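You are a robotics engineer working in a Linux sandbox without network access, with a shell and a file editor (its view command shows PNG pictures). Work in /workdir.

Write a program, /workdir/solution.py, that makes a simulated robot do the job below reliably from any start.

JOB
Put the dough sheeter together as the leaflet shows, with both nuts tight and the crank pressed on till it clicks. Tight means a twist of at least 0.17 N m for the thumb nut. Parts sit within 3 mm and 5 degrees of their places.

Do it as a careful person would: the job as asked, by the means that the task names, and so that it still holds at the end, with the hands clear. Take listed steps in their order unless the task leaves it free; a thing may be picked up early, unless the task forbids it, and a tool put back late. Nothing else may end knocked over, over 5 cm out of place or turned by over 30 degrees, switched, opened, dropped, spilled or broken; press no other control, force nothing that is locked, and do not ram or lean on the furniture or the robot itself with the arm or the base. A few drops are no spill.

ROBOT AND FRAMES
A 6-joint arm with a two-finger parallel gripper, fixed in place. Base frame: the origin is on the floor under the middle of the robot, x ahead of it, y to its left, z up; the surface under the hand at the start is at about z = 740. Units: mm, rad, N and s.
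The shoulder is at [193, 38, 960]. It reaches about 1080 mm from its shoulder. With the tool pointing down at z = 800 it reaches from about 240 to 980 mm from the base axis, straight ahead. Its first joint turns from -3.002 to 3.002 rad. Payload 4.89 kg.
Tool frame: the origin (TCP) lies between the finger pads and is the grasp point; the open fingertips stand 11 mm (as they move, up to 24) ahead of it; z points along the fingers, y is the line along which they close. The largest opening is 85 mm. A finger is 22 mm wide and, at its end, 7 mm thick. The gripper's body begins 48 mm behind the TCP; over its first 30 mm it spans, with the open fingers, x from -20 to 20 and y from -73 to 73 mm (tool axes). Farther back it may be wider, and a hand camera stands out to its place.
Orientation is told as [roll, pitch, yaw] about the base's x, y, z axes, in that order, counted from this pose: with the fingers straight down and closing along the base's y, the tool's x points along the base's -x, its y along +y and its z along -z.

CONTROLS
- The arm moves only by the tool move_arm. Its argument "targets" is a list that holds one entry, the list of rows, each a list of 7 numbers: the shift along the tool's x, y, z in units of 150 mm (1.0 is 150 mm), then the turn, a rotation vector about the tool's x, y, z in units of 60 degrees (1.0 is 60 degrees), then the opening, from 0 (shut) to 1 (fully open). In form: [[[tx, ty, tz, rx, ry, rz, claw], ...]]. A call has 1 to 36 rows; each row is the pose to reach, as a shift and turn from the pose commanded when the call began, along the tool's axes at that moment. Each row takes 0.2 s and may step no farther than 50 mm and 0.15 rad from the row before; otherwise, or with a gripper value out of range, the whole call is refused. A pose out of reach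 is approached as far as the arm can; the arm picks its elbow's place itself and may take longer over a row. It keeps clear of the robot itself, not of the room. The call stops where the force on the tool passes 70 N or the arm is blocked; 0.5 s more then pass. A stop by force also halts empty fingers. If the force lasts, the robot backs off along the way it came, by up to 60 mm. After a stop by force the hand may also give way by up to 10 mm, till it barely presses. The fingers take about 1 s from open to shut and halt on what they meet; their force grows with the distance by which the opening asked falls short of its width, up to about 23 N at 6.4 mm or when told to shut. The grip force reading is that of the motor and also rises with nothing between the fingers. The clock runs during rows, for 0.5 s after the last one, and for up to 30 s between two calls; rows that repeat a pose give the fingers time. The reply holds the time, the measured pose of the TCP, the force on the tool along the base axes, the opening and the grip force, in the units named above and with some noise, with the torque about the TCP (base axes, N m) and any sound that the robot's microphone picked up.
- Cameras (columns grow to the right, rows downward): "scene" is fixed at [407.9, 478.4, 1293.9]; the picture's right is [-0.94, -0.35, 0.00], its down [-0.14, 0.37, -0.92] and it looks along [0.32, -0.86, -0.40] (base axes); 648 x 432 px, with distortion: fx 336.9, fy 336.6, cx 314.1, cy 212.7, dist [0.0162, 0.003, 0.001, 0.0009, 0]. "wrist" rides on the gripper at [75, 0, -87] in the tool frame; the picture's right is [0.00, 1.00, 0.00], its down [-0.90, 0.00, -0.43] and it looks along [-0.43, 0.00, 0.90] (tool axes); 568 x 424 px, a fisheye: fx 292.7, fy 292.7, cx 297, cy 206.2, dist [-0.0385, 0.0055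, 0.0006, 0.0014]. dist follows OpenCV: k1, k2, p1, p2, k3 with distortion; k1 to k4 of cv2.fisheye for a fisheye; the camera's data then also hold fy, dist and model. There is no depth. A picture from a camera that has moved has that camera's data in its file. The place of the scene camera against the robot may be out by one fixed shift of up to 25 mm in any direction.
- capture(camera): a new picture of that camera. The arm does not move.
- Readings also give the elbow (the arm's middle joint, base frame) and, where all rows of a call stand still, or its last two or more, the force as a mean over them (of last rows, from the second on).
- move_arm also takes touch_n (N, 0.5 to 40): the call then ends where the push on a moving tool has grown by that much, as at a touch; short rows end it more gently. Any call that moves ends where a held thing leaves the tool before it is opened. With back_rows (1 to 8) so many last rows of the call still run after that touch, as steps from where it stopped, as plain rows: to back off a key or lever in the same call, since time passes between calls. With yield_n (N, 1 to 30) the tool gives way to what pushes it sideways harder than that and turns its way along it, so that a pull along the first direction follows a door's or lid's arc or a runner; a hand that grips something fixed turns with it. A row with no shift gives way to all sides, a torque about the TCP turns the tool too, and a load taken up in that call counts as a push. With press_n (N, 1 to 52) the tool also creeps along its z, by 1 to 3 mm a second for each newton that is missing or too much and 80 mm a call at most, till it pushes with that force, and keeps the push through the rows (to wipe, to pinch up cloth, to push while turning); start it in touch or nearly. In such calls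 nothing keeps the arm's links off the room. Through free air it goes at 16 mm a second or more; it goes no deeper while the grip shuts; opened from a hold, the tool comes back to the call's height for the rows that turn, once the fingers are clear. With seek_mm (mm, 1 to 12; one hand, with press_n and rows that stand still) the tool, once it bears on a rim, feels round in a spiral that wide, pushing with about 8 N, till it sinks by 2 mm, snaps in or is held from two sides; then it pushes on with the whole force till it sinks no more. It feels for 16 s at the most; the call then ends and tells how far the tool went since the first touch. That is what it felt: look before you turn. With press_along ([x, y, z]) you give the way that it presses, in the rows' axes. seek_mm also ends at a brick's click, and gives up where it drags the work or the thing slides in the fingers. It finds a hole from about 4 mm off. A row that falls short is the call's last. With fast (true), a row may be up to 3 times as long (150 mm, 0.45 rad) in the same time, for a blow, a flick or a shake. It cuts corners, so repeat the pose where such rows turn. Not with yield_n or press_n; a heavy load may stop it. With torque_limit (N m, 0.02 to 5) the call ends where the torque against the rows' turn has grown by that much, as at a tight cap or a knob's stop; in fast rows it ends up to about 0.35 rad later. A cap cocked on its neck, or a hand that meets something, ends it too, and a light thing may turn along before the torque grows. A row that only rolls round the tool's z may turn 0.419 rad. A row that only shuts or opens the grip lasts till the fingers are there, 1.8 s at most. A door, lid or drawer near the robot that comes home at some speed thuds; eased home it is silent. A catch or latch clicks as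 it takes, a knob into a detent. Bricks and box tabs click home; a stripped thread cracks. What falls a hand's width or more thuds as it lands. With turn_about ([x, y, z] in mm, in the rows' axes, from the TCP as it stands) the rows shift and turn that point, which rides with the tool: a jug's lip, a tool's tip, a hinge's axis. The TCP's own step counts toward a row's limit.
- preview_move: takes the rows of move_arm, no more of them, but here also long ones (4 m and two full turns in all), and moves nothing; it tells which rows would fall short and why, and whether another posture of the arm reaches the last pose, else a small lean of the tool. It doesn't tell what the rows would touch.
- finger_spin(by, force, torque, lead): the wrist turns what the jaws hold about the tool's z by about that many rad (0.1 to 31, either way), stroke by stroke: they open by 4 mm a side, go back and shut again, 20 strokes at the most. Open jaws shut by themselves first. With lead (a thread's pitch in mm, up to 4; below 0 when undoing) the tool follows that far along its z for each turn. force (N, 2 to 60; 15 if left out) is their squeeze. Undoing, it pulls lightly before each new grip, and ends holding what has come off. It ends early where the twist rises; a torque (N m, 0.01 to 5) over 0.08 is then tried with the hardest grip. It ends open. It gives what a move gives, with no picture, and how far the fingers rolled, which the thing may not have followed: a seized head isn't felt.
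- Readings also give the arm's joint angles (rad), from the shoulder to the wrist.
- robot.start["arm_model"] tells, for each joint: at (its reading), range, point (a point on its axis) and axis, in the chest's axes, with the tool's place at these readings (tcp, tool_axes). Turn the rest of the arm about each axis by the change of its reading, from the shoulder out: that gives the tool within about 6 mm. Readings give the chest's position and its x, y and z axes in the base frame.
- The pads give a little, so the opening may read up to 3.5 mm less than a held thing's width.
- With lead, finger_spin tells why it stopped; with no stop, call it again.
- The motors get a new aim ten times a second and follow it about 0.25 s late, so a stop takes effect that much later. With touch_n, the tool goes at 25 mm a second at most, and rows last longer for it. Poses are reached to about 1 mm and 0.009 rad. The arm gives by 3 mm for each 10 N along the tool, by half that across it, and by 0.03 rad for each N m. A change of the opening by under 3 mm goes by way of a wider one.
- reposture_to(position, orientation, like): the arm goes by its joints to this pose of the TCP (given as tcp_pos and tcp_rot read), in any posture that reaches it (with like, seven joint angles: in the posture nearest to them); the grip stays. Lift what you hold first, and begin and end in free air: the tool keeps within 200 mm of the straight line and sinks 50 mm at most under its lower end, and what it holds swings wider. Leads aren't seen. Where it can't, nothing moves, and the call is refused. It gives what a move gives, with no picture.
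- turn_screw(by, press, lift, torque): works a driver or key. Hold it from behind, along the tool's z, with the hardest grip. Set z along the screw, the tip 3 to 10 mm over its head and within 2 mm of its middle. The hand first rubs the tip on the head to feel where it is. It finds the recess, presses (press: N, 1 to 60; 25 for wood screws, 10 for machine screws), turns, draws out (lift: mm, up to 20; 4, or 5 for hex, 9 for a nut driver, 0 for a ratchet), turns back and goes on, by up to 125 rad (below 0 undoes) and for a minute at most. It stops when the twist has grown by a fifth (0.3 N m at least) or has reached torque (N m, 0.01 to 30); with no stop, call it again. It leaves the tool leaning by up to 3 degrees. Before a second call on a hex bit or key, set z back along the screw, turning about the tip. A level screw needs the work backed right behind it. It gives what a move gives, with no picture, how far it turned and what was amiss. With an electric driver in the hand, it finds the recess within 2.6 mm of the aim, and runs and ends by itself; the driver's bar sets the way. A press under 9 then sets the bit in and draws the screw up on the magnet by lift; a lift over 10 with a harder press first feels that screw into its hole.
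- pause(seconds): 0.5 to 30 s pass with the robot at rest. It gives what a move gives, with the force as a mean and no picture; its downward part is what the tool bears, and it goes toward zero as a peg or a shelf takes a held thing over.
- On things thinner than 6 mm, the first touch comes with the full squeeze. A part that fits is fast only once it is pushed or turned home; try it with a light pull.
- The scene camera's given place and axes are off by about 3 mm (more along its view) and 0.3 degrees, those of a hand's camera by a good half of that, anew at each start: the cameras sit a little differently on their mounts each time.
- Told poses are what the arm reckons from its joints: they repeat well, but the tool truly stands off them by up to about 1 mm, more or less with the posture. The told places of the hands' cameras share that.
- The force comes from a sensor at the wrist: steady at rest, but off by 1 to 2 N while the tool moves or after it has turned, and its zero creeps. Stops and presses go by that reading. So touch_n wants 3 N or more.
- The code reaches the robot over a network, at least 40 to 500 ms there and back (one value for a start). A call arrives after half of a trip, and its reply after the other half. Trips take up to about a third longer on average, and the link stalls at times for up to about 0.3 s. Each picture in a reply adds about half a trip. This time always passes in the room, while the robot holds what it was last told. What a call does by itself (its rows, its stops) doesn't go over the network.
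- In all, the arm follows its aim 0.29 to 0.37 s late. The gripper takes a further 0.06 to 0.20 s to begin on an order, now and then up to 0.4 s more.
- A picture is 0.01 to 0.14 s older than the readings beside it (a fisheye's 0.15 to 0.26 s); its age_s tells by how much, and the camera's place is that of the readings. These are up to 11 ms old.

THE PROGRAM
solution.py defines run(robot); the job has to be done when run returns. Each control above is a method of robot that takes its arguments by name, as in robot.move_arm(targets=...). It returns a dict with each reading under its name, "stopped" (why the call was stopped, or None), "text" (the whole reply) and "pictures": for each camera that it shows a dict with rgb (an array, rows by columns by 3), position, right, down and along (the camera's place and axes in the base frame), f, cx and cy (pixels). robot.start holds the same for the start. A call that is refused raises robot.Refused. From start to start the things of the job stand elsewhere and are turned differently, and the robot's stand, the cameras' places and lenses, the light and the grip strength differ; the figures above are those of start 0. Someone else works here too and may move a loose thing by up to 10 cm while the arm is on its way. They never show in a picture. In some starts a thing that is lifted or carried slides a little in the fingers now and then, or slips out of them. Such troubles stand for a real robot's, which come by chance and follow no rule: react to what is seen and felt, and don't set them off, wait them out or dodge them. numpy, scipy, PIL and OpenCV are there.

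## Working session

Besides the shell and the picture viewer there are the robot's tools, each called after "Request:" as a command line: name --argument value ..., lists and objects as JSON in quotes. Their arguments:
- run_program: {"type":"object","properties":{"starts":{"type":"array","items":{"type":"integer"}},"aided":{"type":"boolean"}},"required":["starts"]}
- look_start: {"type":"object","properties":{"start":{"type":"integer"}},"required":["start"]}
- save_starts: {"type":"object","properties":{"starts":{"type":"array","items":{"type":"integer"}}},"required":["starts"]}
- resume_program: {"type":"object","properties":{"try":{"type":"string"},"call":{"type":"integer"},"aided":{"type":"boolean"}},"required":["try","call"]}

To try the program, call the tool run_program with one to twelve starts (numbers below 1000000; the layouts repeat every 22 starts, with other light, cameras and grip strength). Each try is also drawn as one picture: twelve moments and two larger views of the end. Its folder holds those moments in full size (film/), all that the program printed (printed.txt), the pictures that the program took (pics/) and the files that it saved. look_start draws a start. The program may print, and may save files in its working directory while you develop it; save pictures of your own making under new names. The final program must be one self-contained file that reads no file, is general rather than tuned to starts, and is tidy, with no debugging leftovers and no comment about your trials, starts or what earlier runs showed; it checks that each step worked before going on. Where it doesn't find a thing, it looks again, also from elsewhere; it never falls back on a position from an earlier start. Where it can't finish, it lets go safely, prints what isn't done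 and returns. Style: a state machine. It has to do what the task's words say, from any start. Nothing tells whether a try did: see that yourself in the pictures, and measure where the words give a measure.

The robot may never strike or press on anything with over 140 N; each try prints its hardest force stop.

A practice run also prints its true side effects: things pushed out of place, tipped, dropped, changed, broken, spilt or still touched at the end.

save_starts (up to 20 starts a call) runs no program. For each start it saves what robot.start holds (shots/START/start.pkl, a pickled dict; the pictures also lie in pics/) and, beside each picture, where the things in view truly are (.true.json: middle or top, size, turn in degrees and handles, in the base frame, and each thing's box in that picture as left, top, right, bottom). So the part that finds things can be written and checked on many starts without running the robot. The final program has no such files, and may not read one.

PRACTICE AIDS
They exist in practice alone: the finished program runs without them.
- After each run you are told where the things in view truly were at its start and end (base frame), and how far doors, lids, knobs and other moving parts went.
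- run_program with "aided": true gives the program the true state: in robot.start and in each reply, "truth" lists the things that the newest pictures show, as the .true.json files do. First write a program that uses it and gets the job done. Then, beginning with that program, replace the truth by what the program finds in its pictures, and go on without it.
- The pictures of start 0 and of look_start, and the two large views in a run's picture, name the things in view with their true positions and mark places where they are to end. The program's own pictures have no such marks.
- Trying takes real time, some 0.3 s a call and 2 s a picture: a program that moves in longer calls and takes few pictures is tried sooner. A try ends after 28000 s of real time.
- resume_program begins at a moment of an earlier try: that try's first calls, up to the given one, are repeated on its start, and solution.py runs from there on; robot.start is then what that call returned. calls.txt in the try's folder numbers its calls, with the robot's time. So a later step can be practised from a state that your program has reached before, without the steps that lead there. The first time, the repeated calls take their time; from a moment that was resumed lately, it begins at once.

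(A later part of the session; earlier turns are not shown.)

View /workdir/v/m.png

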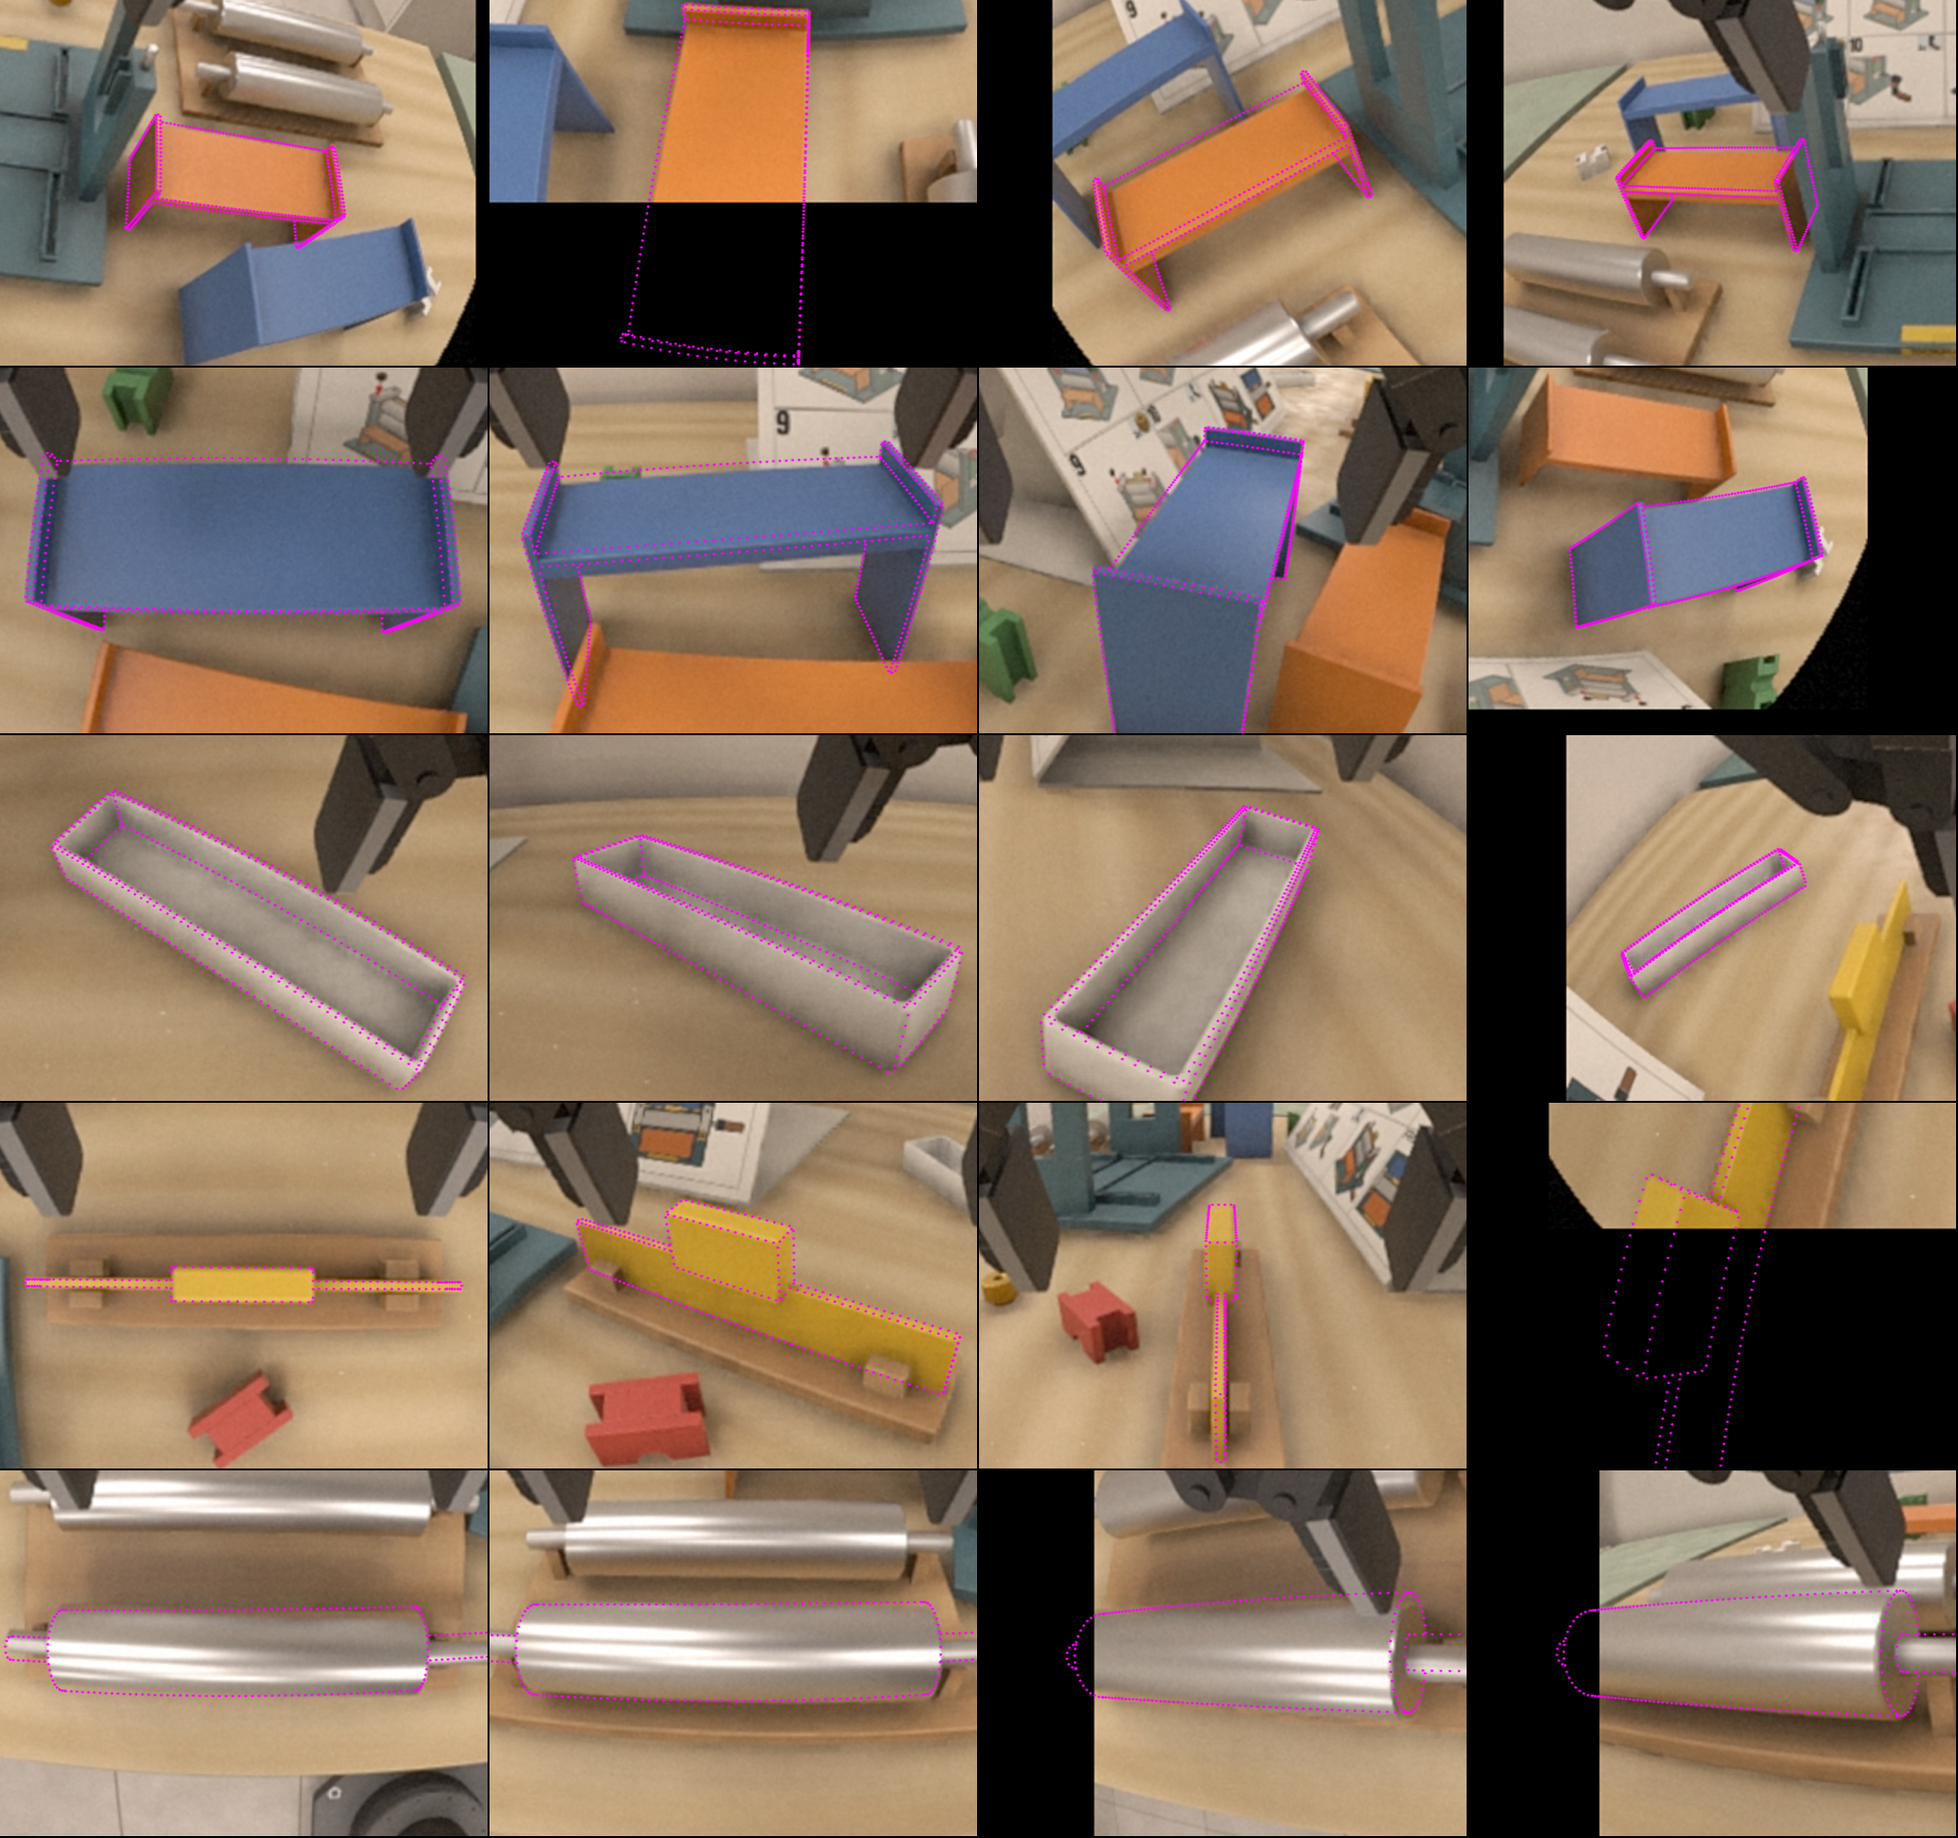

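View /workdir/v/m2.png

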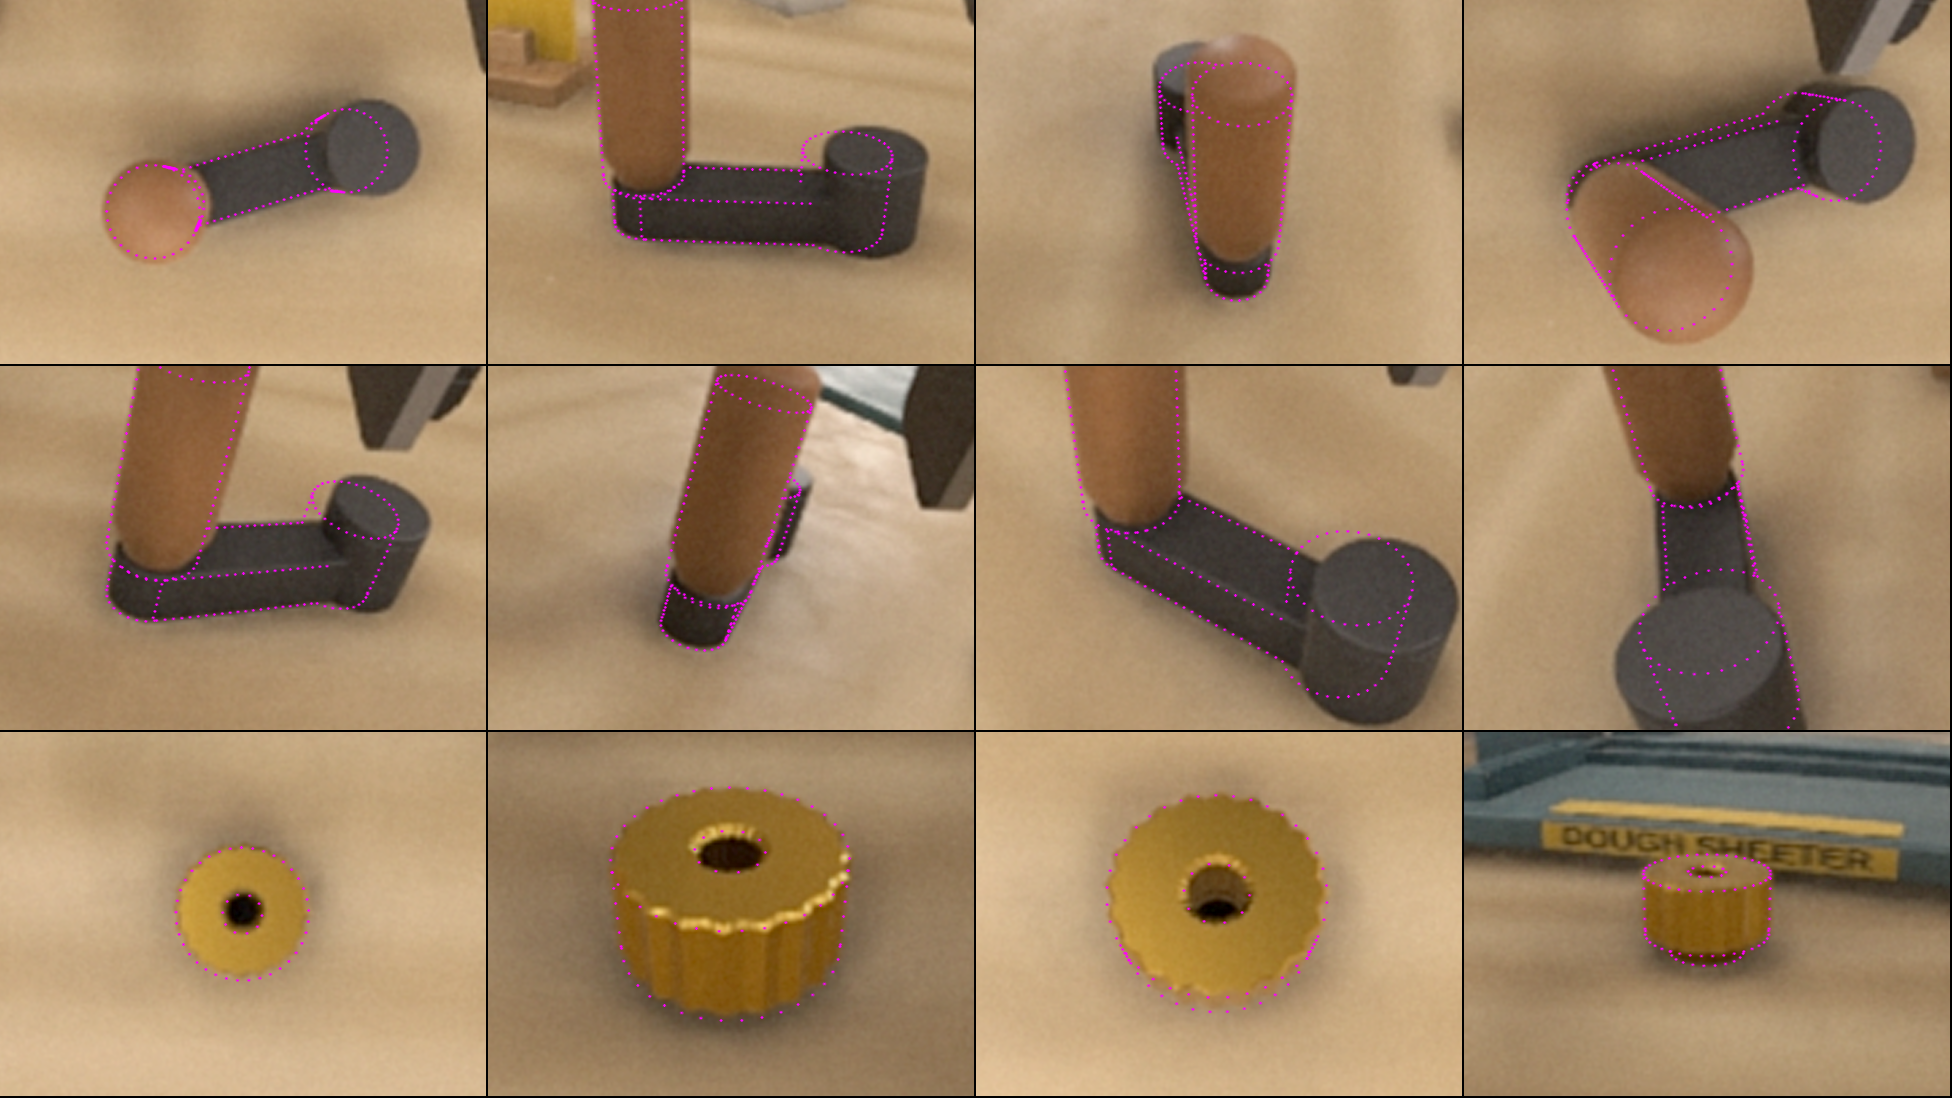

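```bash
cd /workdir && ls -la . dev runs v | head -120 && cat dev/lib0.py
```

```text
.:
total 40
drwxr-xr-x  8 agent agent 4096 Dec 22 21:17 .
drwxr-xr-x 22 root  root  4096 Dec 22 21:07 ..
drwxr-xr-x  2 agent agent 4096 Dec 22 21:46 dev
drwxr-xr-x  2 agent agent 4096 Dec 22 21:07 pics
drwxr-xr-x  7 agent agent 4096 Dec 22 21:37 runs
drwxr-xr-x 26 agent agent 4096 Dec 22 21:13 shots
-rw-r--r--  1 agent agent 7860 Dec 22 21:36 solution.py
drwxr-xr-x  3 agent agent 4096 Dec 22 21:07 start0
drwxr-xr-x  2 agent agent 4096 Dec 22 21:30 v

dev:
total 68
drwxr-xr-x 2 agent agent  4096 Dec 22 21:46 .
drwxr-xr-x 8 agent agent  4096 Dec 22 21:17 ..
-rw-r--r-- 1 agent agent   707 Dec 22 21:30 crop.py
-rw-r--r-- 1 agent agent  1675 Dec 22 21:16 lay.py
-rw-r--r-- 1 agent agent  5837 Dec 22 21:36 lib0.py
-rw-r--r-- 1 agent agent   993 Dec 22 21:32 m1.py
-rw-r--r-- 1 agent agent   614 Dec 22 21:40 m2.py
-rw-r--r-- 1 agent agent   441 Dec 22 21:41 m3.py
-rw-r--r-- 1 agent agent  1001 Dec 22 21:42 m4.py
-rw-r--r-- 1 agent agent   775 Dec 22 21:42 m5.py
-rw-r--r-- 1 agent agent  1908 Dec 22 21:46 m6.py
-rw-r--r-- 1 agent agent 10581 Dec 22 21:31 meas.py
-rw-r--r-- 1 agent agent   671 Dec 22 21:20 mont.py
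-rw-r--r-- 1 agent agent   799 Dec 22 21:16 sheet.py

runs:
total 28
drwxr-xr-x 7 agent agent 4096 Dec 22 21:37 .
drwxr-xr-x 8 agent agent 4096 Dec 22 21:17 ..
drwxr-xr-x 3 agent agent 4096 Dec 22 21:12 002_start1
drwxr-xr-x 4 agent agent 4096 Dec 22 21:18 004_start0
drwxr-xr-x 4 agent agent 4096 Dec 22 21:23 005_start0
drwxr-xr-x 4 agent agent 4096 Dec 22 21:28 006_start0
drwxr-xr-x 4 agent agent 4096 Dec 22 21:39 007_start0

v:
total 28652
drwxr-xr-x 2 agent agent    4096 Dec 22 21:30 .
drwxr-xr-x 8 agent agent    4096 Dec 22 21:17 ..
-rw-r--r-- 1 agent agent  211966 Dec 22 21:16 lay.png
-rw-r--r-- 1 agent agent 3491811 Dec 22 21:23 leaflet.png
-rw-r--r-- 1 agent agent 4247836 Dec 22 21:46 m.png
-rw-r--r-- 1 agent agent 2035816 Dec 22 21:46 m2.png
-rw-r--r-- 1 agent agent 4925857 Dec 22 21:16 sheet_scene0.png
-rw-r--r-- 1 agent agent 5048905 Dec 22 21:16 sheet_scene1.png
-rw-r--r-- 1 agent agent 4641566 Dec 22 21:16 sheet_wrist0.png
-rw-r--r-- 1 agent agent 4706751 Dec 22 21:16 sheet_wrist1.png
import numpy as np, cv2, pickle, os, sys, time
from scipy.spatial.transform import Rotation as Rot
R0=np.diag([-1.,1,-1])
def rotm(rpy): return Rot.from_euler('xyz',rpy).as_matrix()@R0
def Rz(a): return Rot.from_euler('z',a).as_matrix()
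def Ry(a): return Rot.from_euler('y',a).as_matrix()
def Rx(a): return Rot.from_euler('x',a).as_matrix()
CAM=np.array([75.,0,-87]); ALONG=np.array([-.43,0,.9028])
def proj(pic,P):
    P=np.atleast_2d(P)-pic['position']; M=np.array([pic['right'],pic['down'],pic['along']]); c=P@M.T
    if pic['model']=='fisheye':
        r=np.hypot(c[:,0],c[:,1]); th=np.arctan2(r,c[:,2]); k=pic['dist']; t2=th*th
        d=th*(1+t2*(k[0]+t2*(k[1]+t2*(k[2]+t2*k[3]))))/np.maximum(r,1e-9)
        return np.c_[pic['f']*c[:,0]*d+pic['cx'],pic['fy']*c[:,1]*d+pic['cy']]
    K=np.array([[pic['f'],0,pic['cx']],[0,pic['fy'],pic['cy']],[0,0,1]])
    return cv2.projectPoints(c,np.zeros(3),np.zeros(3),K,np.array(pic['dist'],float))[0][:,0]
def ray(pic,uv):
    uv=np.atleast_2d(np.array(uv,float)); K=np.array([[pic['f'],0,pic['cx']],[0,pic['fy'],pic['cy']],[0,0,1]])
    f=cv2.fisheye.undistortPoints if pic['model']=='fisheye' else cv2.undistortPoints
    x=f(uv[:,None],K,np.array(pic['dist'],float))[:,0]
    d=np.c_[x,np.ones(len(x))]@np.array([pic['right'],pic['down'],pic['along']])
    return d/np.linalg.norm(d,axis=1)[:,None]
def onplane(pic,uv,z):
    d=ray(pic,uv); p=np.array(pic['position']); return p+d*((z-p[2])/d[:,2])[:,None]
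class Arm:
    def __init__(s,robot):
        s.r=robot; s.last=robot.start; s.sync(); s.g=robot.start['gripper_width']/85; s.g=min(s.g,1); s.n=0
    def sync(s):
        s.p=np.array(s.last['tcp_pos'],float); s.R=rotm(s.last['tcp_rot'])
    def go(s,p=None,R=None,g=None,step=45,astep=.14,hold=0,**kw):
        p=s.p if p is None else np.array(p,float); R=s.R if R is None else R
        if g is not None: s.g=g
        while True:
            d=s.R.T@(p-s.p); w=Rot.from_matrix(s.R.T@R).as_rotvec()
            n=int(max(1,np.ceil(np.linalg.norm(d)/step),np.ceil(np.linalg.norm(w)/astep)))
            m=min(n,36-hold)
            rows=[list(d*i/n/150)+list(w*i/n/(np.pi/3))+[s.g] for i in range(1,m+1)]
            rows+=[rows[-1]]*hold
            s.last=s.r.move_arm(targets=[[[float(x) for x in r] for r in rows]],**kw)
            if s.last['stopped'] or 'press_n' in kw or 'yield_n' in kw:
                s.sync(); return s.last
            s.p=s.p+s.R@d*m/n; s.R=s.R@Rot.from_rotvec(w*m/n).as_matrix()
            if m==n: return s.last
    def look(s,target,dist,yaw,tilt=0,name=None,**kw):
        R=Rz(yaw)@Ry(-tilt)@R0
        p=np.array(target)-R@(CAM+ALONG*dist)
        r=s.go(p,R,**kw)
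        if r['stopped']: print('STOP',r['stopped'])
        return s.snap(name)
    def snap(s,name=None,cam='wrist'):
        r=s.r.capture(camera=cam); pic=r['pictures'][cam]
        pic=dict(pic); pic['tcp_pos']=s.last['tcp_pos']; pic['tcp_rot']=s.last['tcp_rot']; pic['reply']={k:v for k,v in r.items() if k!='pictures'}; pic['last']={k:v for k,v in s.last.items() if k!='pictures'}
        pickle.dump(pic,open(f'snap_{s.n:03d}_{name}.pkl','wb')); s.n+=1
        return pic
def tri(obs):
    A=np.zeros((3,3)); b=np.zeros(3)
    for pic,uv in obs:
        d=ray(pic,uv)[0]; M=np.eye(3)-np.outer(d,d); A+=M; b+=M@pic['position']
    X=np.linalg.solve(A,b)
    return X
def ik(p,R):
    z=R[:,2]; W=np.array(p,float)-242*z-[60,0,960]; rho=np.hypot(W[0],W[1])
    if rho<140: return None
    q1=np.arctan2(W[1],W[0])-np.arcsin(134/rho); f=np.array([np.cos(q1),np.sin(q1),0]); l=np.array([-f[1],f[0],0])
    q6=np.arccos(z@l); d=np.cross(z,l); d/=np.linalg.norm(d); ph=np.arctan2(-d[2],d@f)
    r=(W-100*d)@f; h=(W-100*d)[2]; c=(r*r+h*h-425**2-392**2)/(2*425*392)
    if abs(c)>1: return None
    q4=np.arccos(c); q2=np.arctan2(r,h)-np.arctan2(392*np.sin(q4),425+392*c)
    return np.array([q1,q2,0,q4,q2+q4-ph,q6,np.arctan2(np.cross(-d,R[:,0])@z,-d@R[:,0])])
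def split(R,p):
    """yaw (unwrapped round the arm's heading) and the lean that is left"""
    q=Rot.from_matrix(R@R0).as_quat(); yaw=2*np.arctan2(q[2],q[3]); az=np.arctan2(p[1],p[0]-60)-np.arcsin(134/np.hypot(p[0]-60,p[1]))
    yaw=az+(yaw-az+np.pi)%(2*np.pi)-np.pi
    return yaw,Rot.from_matrix(Rz(-yaw)@R@R0).as_rotvec()
class Arm2(Arm):
    def go(s,p=None,R=None,g=None,step=45,astep=.135,hold=0,**kw):
        s.sync()
        p=s.p if p is None else np.array(p,float); R=s.R if R is None else R
        if g is not None: s.g=g
        y0,l0=split(s.R,s.p); y1,l1=split(R,p)
        n=int(max(1,np.ceil(np.linalg.norm(p-s.p)/step),np.ceil(np.hypot(y1-y0,np.linalg.norm(l1-l0))/astep)))
        path=[(s.p+(p-s.p)*t,Rz(y0+(y1-y0)*t)@Rot.from_rotvec(l0+(l1-l0)*t).as_matrix()@R0) for t in np.arange(1,n+1)/n]
        for a,b in path:
            q=ik(a,b)
            if q is None or abs(q[6])>3.04:
                print('UNREACHABLE',a,q); return dict(s.last,stopped='unreachable')
        while path:
            part,path=path[:20],path[20:]
            rows=[list(s.R.T@(a-s.p)/150)+list(Rot.from_matrix(s.R.T@b).as_rotvec()/(np.pi/3))+[s.g] for a,b in part]
            if not path: rows+=[rows[-1]]*hold
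            s.last=s.r.move_arm(targets=[[[float(x) for x in r] for r in rows]],**kw); s.sync()
            if s.last['stopped']: break
        s.err=(s.p-p,Rot.from_matrix(R.T@s.R).as_rotvec())
        return s.last
    def rel(s,d=(0,0,0),w=(0,0,0),n=1,g=None,hold=0,**kw):
        if g is not None: s.g=g
        rows=[list(s.R.T@np.array(d)*i/n/150)+list(s.R.T@np.array(w)*i/n/(np.pi/3))+[s.g] for i in range(1,n+1)]
        rows+=[rows[-1]]*hold
        s.last=s.r.move_arm(targets=[[[float(x) for x in r] for r in rows]],**kw); s.sync(); return s.last
    def show(s,tag=''):
        print(tag,' | '.join(l for l in s.last['text'].split('\n') if not l.startswith(('chest','elbow','joint'))))
```

```bash
cd /workdir && cat dev/meas.py && cat dev/m4.py && cat dev/mont.py dev/crop.py
```

```text
"""offline measuring tools"""
import sys,glob; sys.path.insert(0,'/workdir/dev')
from lib0 import *
from scipy import ndimage as ndi
np.set_printoptions(suppress=True,precision=2,linewidth=170)
def T_(R=None,p=(0,0,0)):
    T=np.eye(4); T[:3,3]=p
    if R is not None: T[:3,:3]=R
    return T
def tw(x): return T_(Rot.from_rotvec(x[3:]).as_matrix(),x[:3])
def ap(T,P): return P@T[:3,:3].T+T[:3,3]
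inv=np.linalg.inv
def camT(p):
    M=np.array([p['right'],p['down'],p['along']]).T; u,_,v=np.linalg.svd(M); return T_(u@v,p['position'])
def pj(p,c):
    r=np.hypot(c[:,0],c[:,1]); th=np.arctan2(r,c[:,2]); k=p['dist']; t2=th*th
    d=th*(1+t2*(k[0]+t2*(k[1]+t2*(k[2]+t2*k[3]))))/np.maximum(r,1e-9)
    return np.c_[p['f']*c[:,0]*d+p['cx'],p['fy']*c[:,1]*d+p['cy']]
def corrected(p,C):
    T=camT(p)@C; q=dict(p); q['position']=T[:3,3]; q['right'],q['down'],q['along']=T[:3,:3].T; return q
class Model:
    def __init__(s,boxes=(),cyls=(),lines=(),rings=(),step=2.):
        s.boxes=np.array([[sorted(b[0:2]),sorted(b[2:4]),sorted(b[4:6])] for b in boxes],float).reshape(-1,3,2); s.cyls=cyls; s.step=step
        P=[];T=[];L=[];s.names=[]
        def line(a,b,check=True):
            a=np.array(a,float);b=np.array(b,float);l=np.linalg.norm(b-a); n=int(l/step)
            if n<1: return
            t=(b-a)/l; p=a+np.outer((np.arange(n)+.5)/n,b-a)
            if check:
                u=np.roll(t,1);v=np.roll(t,2)
                occ=sum(s.inside(p+.05*(i*u+j*v)).astype(int) for i in(1,-1) for j in(1,-1))
                p=p[occ%2==1]
            if len(p): P.append(p);T.append(np.tile(t,(len(p),1)));L.append(np.full(len(p),len(s.names)));s.names.append(f'{a}->{b}')
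        for b in s.boxes:
            for ax in range(3):
                for i in(0,1):
                    for j in(0,1):
                        a=np.zeros(3);a[(ax+1)%3]=b[(ax+1)%3,i];a[(ax+2)%3]=b[(ax+2)%3,j];c=a.copy();a[ax]=b[ax,0];c[ax]=b[ax,1];line(a,c)
        for a,b in lines: line(a,b,False)
        rr=list(rings)
        for a,b,r in cyls:
            d=np.subtract(b,a)/np.linalg.norm(np.subtract(b,a)); rr+=[(a,d,r),(b,d,r)]
        for c,d,r,*arc in rr:
            arc=arc or (0,360); n=max(6,int(np.radians(arc[1]-arc[0])*r/step)); an=np.radians(arc[0]+(np.arange(n)+.5)/n*(arc[1]-arc[0])); u=np.roll(d,1);v=np.roll(d,2)
            P.append(np.array(c)+r*(np.outer(np.cos(an),u)+np.outer(np.sin(an),v)));T.append(np.outer(-np.sin(an),u)+np.outer(np.cos(an),v));L.append(np.full(n,len(s.names)));s.names.append(f'ring {c} r{r}')
        s.P=np.vstack(P);s.T=np.vstack(T);s.L=np.concatenate(L); s.c0=len(s.names)
        s.names+=[f'side {c}' for c in cyls]
    def inside(s,p):
        return ((p[:,None,:]>s.boxes[None,:,:,0])&(p[:,None,:]<s.boxes[None,:,:,1])).all(2).any(1)
    def hidden(s,P,c,m=-.15):
        d=c-P; d=np.where(abs(d)<1e-9,1e-9,d)
        t0=(s.boxes[None,:,:,0]-m-P[:,None])/d[:,None];t1=(s.boxes[None,:,:,1]+m-P[:,None])/d[:,None]
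        lo=np.minimum(t0,t1).max(2);hi=np.maximum(t0,t1).min(2); h=((hi>np.maximum(lo,0))&(lo<1)).any(1)
        for a,b,r in s.cyls:
            ax=np.subtract(b,a).astype(float);l=np.linalg.norm(ax);ax/=l; o=P-a; oz=o@ax;dz=d@ax; dz=np.where(abs(dz)<1e-9,1e-9,dz); o2=o-np.outer(oz,ax);d2=d-np.outer(dz,ax)
            A=(d2*d2).sum(1)+1e-12;B=(o2*d2).sum(1);Cc=(o2*o2).sum(1)-(r+m)**2;D=B*B-A*Cc;q=np.sqrt(np.maximum(D,0))
            z0=(-m-oz)/dz;z1=(l+m-oz)/dz
            lo=np.maximum((-B-q)/A,np.minimum(z0,z1));hi=np.minimum((-B+q)/A,np.maximum(z0,z1))
            h|=(D>0)&(hi>np.maximum(lo,0))&(lo<1)
        return h
    def edges(s,c):
        P=[s.P];T=[s.T];L=[s.L]
        for k,(a,b,r) in enumerate(s.cyls):
            ax=np.subtract(b,a).astype(float);l=np.linalg.norm(ax);ax/=l;o=c-a;o=o-ax*(o@ax);D=np.linalg.norm(o)
            if D<=r: continue
            u=o/D;v=np.cross(ax,u);n=max(1,int(l/s.step))
            for sg in(1,-1):
                P.append(np.array(a)+r*(u*r/D+sg*v*np.sqrt(1-(r/D)**2))+np.outer((np.arange(n)+.5)/n*l,ax));T.append(np.tile(ax*sg,(n,1)));L.append(np.full(n,s.c0+k))
        P=np.vstack(P);T=np.vstack(T);L=np.concatenate(L);ok=~s.hidden(P,c)
        return P[ok],T[ok],L[ok]
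_mask=None
def handmask():
    global _mask
    if _mask is None:
        ims=[pickle.load(open(f,'rb'))['rgb'].max(2) for f in sorted(glob.glob('/workdir/runs/006_start0/snap*.pkl'))]
        m=np.percentile(ims,60,axis=0)<125
        _mask=cv2.dilate(m.astype(np.uint8),np.ones((15,15)))>0
    return _mask
def search(p,uv,n,rng):
    if 'img' not in p: p['img']=cv2.GaussianBlur(p['rgb'].astype(np.float32),(0,0),.6)
    k=np.arange(-rng-1,rng+1.01,.5); t=np.c_[-n[:,1],n[:,0]]; prof=0
    for o in(-1,0,1):
        q=(uv[:,None]+n[:,None]*k[None,:,None]+o*t[:,None]).astype(np.float32)
        prof=prof+cv2.remap(p['img'],q[...,0],q[...,1],cv2.INTER_CUBIC,borderMode=cv2.BORDER_REPLICATE)/3
    g=np.linalg.norm(prof[:,2:]-prof[:,:-2],axis=2); k=k[1:-1]
    pk=(g[:,1:-1]>=g[:,:-2])&(g[:,1:-1]>g[:,2:])
    sc=g[:,1:-1]*pk*np.exp(-.5*(k[1:-1]/rng*1.3)**2); i=sc.argmax(1)+1; r=np.arange(len(uv))
    a,b,c=g[r,i-1],g[r,i],g[r,i+1]
    return k[i]+.25*(a-c)/np.minimum(a-2*b+c,-1e-6),np.where(sc.max(1)>0,b,0)
def observe(p,C,M,T,rng,gmin=5):
    A=inv(camT(p)@C)@T; P,Tn,L=M.edges(inv(A)[:3,3]); uv=pj(p,ap(A,P)); d=pj(p,ap(A,P+Tn))-uv; ln=np.linalg.norm(d,axis=1); n=np.c_[d[:,1],-d[:,0]]/ln[:,None]
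    ok=(uv>6).all(1)&(uv<[561,417]).all(1)&(ln>.3); ok[ok]&=~handmask()[uv[ok,1].astype(int),uv[ok,0].astype(int)]
    P,Tn,L,uv,n=P[ok],Tn[ok],L[ok],uv[ok],n[ok]
    if not len(P): return P,Tn,L,uv,n,np.zeros(0)
    o,g=search(p,uv,n,rng); ok=g>gmin
    return P[ok],Tn[ok],L[ok],(uv+n*o[:,None])[ok],n[ok],g[ok]
def fit(pics,M,T,C,dofs=(0,1,5),cal=False,rngs=(6,5,4,3,2,2,1.5,1.5),per=None,verbose=True):
    # per: sigma (mm) of each picture's own shift
    N=len(pics); S=np.zeros((N,3))
    for rng in rngs:
        pp=[dict(p,position=p['position']+S[i]) for i,p in enumerate(pics)]
        obs=[observe(p,C,M,T,rng) for p in pp]
        for p,q in zip(pics,pp):
            if 'img' in q: p['img']=q['img']
        nd=len(dofs); npar=nd+6*cal+(3*N if per else 0); H=np.eye(npar)*1e-6; b=np.zeros(npar); res=[]
        for i,(p,(P,_,L,uv,n,g)) in enumerate(zip(pp,obs)):
            if not len(P): res.append(np.zeros(0)); continue
            f=lambda T,C,s=np.zeros(3):((pj(p,ap(inv(T_(None,s)@camT(p)@C)@T,P))-uv)*n).sum(1)
            r=f(T,C); J=np.zeros((len(r),npar)); e=np.eye(6)*1e-4
            for k,d in enumerate(dofs): J[:,k]=(f(T@tw(e[d]),C)-r)/1e-4
            if cal:
                for k in range(6): J[:,nd+k]=(f(T,C@tw(e[k]))-r)/1e-4
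            if per:
                for k in range(3): J[:,nd+6*cal+3*i+k]=(f(T,C,e[k,:3])-r)/1e-4
            w=np.minimum(g/20,1)/(1+(r/(rng/4))**2)**2; H+=J.T@(J*w[:,None]); b+=J.T@(w*r); res.append(r)
        if per:
            k=nd+6*cal; H[k:,k:]+=np.eye(3*N)/per**2; b[k:]+=S.ravel()/per**2
        x=-np.linalg.solve(H,b); d=np.zeros(6); d[list(dofs)]=x[:nd]; T=T@tw(d)
        if cal: C=C@tw(x[nd:nd+6])
        if per: S+=x[nd+6*cal:].reshape(-1,3)
    if verbose:
        print('pose',T[:3,3],Rot.from_matrix(T[:3,:3]).as_euler('xyz',degrees=True),'med res',np.array([np.median(abs(r)) if len(r) else -1 for r in res]))
        if cal: print('cal',C[:3,3],np.degrees(Rot.from_matrix(C[:3,:3]).as_rotvec()))
        if per: print('shifts',S.T)
    return T,C,[dict(p,position=p['position']+S[i]) for i,p in enumerate(pics)]
def report(pics,M,T,C,rng=2,minn=15):
    acc={}
    for p in pics:
        P,Tn,L,uv,n,g=observe(p,C,M,T,rng)
        if not len(P): continue
        A=inv(camT(p)@C)@T; f=lambda P:((pj(p,ap(A,P))-uv)*n).sum(1); r=f(P); J=np.stack([(f(P+e*.01)-r)/.01 for e in np.eye(3)],1)
        for l in np.unique(L): acc.setdefault(l,[]).append(np.c_[J,r,Tn][L==l])
    for l in sorted(acc):
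        a=np.vstack(acc[l])
        if len(a)<minn: continue
        J=a[:,:3]
        if M.names[l].startswith('side'): J=np.c_[J,np.linalg.norm(J,axis=1)]
        if M.names[l].startswith('ring'):
            ax=np.abs(np.linalg.svd(a[:,4:],full_matrices=False)[2][2]); J=np.c_[J,(np.cross(a[:,4:],ax)*J).sum(1)]
        r=a[:,3]; w=np.ones(len(r))
        for _ in range(8):
            H=J.T@(J*w[:,None])+np.eye(J.shape[1])*.3; x=-np.linalg.solve(H,J.T@(w*r)); e=r+J@x; w=1/(1+(e/.4)**2)
        print(f'{M.names[l]:50s} n={len(a):4d} views={len(acc[l]):2d} shift',x,'res %.2f'%np.median(abs(e)))
def overlay(p,C,items,centre=None,half=100,sc=4,gamma=.75):
    if centre is None: centre=pj(p,ap(inv(camT(p)@C)@items[0][1],items[0][0].P.mean(0)[None]))[0]
    elif len(centre)==3: centre=pj(p,ap(inv(camT(p)@C)@items[0][1],np.array([centre],float)))[0]
    o=np.round(centre)-[half,half*.75]
    im=cv2.warpAffine(p['rgb'][:,:,::-1],np.array([[sc,0,-o[0]*sc],[0,sc,-o[1]*sc]],float),(int(2*half*sc),int(1.5*half*sc)),flags=cv2.INTER_CUBIC)
    im=(255*(im/255.)**gamma).astype(np.uint8)
    for M,T in items:
        A=inv(camT(p)@C)@T; P,_,_=M.edges(inv(A)[:3,3])
        for u in (pj(p,ap(A,P))-o)*sc: cv2.circle(im,(int(u[0]*16),int(u[1]*16)),12,(255,0,255),-1,cv2.LINE_AA,4)
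    return im[::-1,::-1].copy()
def ortho(p,C,T,ax,level,r0,r1,sc=8,gamma=.6,tick=5):
    # picture of the plane  coordinate[ax]=level, with a grid in mm
    i,j=[k for k in range(3) if k!=ax]; a=np.arange(r0[0],r0[1],1/sc); b=np.arange(r1[1],r1[0],-1/sc); A,B=np.meshgrid(a,b)
    P=np.zeros((A.size,3));P[:,i]=A.ravel();P[:,j]=B.ravel();P[:,ax]=level
    uv=pj(p,ap(inv(camT(p)@C)@T,P)).reshape(*A.shape,2).astype(np.float32)
    im=cv2.remap(p['rgb'][:,:,::-1],uv[...,0],uv[...,1],cv2.INTER_CUBIC); im=(255*(im/255.)**gamma).astype(np.uint8)
    for x in range(int(np.ceil(r0[0]/tick))*tick,r0[1],tick):
        for y in range(int(np.ceil(r1[0]/tick))*tick,r1[1],tick): cv2.circle(im,(int((x-r0[0])*sc),int((r1[1]-y)*sc)),1,(255,0,255) if (x%10 or y%10) else (0,255,255),-1)
        if x%10==0: cv2.putText(im,str(x),(int((x-r0[0])*sc)-8,12),0,.4,(0,255,255),1)
    for y in range(int(np.ceil(r1[0]/10))*10,r1[1],10): cv2.putText(im,str(y),(0,int((r1[1]-y)*sc)+4),0,.4,(0,255,255),1)
    return im
def grid(ims,cols,out='/workdir/v/m.png'):
    h=max(i.shape[0] for i in ims);w=max(i.shape[1] for i in ims); ims=[cv2.copyMakeBorder(i,0,h-i.shape[0]+2,0,w-i.shape[1]+2,0) for i in ims]
    while len(ims)%cols: ims.append(ims[0]*0)
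    cv2.imwrite(out,np.vstack([np.hstack(ims[i:i+cols]) for i in range(0,len(ims),cols)]))
def load(pat): return [dict(pickle.load(open(f,'rb')),name=f) for f in sorted(glob.glob('/workdir/runs/'+pat))]
from meas import *
TF,C,pp=pickle.load(open('/tmp/f.pkl','rb'))
def block(h,top,bot,g=6.8,w=14.4,r=6.3):
    z0=r if bot else 0; z1=h-r if top else h
    B=[(-12,12,-r,r,z0,z1)]
    for s in(1,-1): B+=[(-12,12,s*r,s*w,0,h),(g,12,s*w,s*21,0,h),(-g,-12,s*w,s*21,0,h)]
    R=[]
    for x in(-12,12):
        if top: R.append(((x,0,h),(1,0,0),r,180,360))
        if bot: R.append(((x,0,0),(1,0,0),r,0,180))
    M=Model(B,rings=R,step=1.5)
    k=~((abs(M.P[:,1])<=r+.01)&(M.P[:,2]>.01)&(M.P[:,2]<h-.01)&np.array([not M.names[l].startswith('ring') for l in M.L]))
    M.P,M.T,M.L=M.P[k],M.T[k],M.L[k]
    return M
ims=[]
for M,c,yw,q in((block(22,1,0),[271,-442,740],109,load('006_start0/snap*bed.pkl')),(block(43,1,1),[223,-497,740],-96,load('007_start0/snap*gap.pkl')),(block(21,0,1),[152,-543,740],-11,load('006_start0/snap*top.pkl'))):
    T,_,q=fit(q,M,T_(Rz(np.radians(yw)),c),C,dofs=(0,1,2,5),per=.5)
    report(q,M,T,C,2,18)
    ims+=[overlay(p,C,[(M,T)],half=70,sc=3.4) for p in q[:4]]
grid(ims,4)
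import sys,pickle,cv2,numpy as np,glob
# mont.py out cols scale files...
out=sys.argv[1]; cols=int(sys.argv[2]); sc=float(sys.argv[3]); ims=[]
rot='rot' in sys.argv
for f in sys.argv[4:]:
    if f=='rot': continue
    im=pickle.load(open(f,'rb'))['rgb'][:,:,::-1].copy() if f.endswith('pkl') else cv2.imread(f)
    if rot: im=im[::-1,::-1].copy()
    im=cv2.resize(im,(int(568*sc),int(424*sc)),interpolation=cv2.INTER_CUBIC if sc>=1 else cv2.INTER_AREA)
    cv2.putText(im,f.split('/')[-1][:-4],(5,18),0,.55,(0,255,255),2)
    ims.append(im)
while len(ims)%cols: ims.append(ims[0]*0)
cv2.imwrite(out,np.vstack([np.hstack(ims[i:i+cols]) for i in range(0,len(ims),cols)]))
import sys,pickle,cv2,numpy as np,glob
# crop.py out cols half scale files...   (centre crop, turned upright)
out=sys.argv[1]; cols=int(sys.argv[2]); h=int(sys.argv[3]); sc=float(sys.argv[4]); ims=[]
for f in sys.argv[5:]:
    im=pickle.load(open(f,'rb'))['rgb'][:,:,::-1].copy() if f.endswith('pkl') else cv2.imread(f)
    im=im[206-h*3//4:206+h*3//4,297-h:297+h][::-1,::-1]
    im=cv2.resize(im,None,fx=sc,fy=sc,interpolation=cv2.INTER_CUBIC)
    im=(255*(im/255.)**.75).astype(np.uint8)
    cv2.putText(im,f.split('/')[-1][:-4],(5,18),0,.55,(0,255,255),2)
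    ims.append(im)
while len(ims)%cols: ims.append(ims[0]*0)
cv2.imwrite(out,np.vstack([np.hstack(ims[i:i+cols]) for i in range(0,len(ims),cols)]))
```

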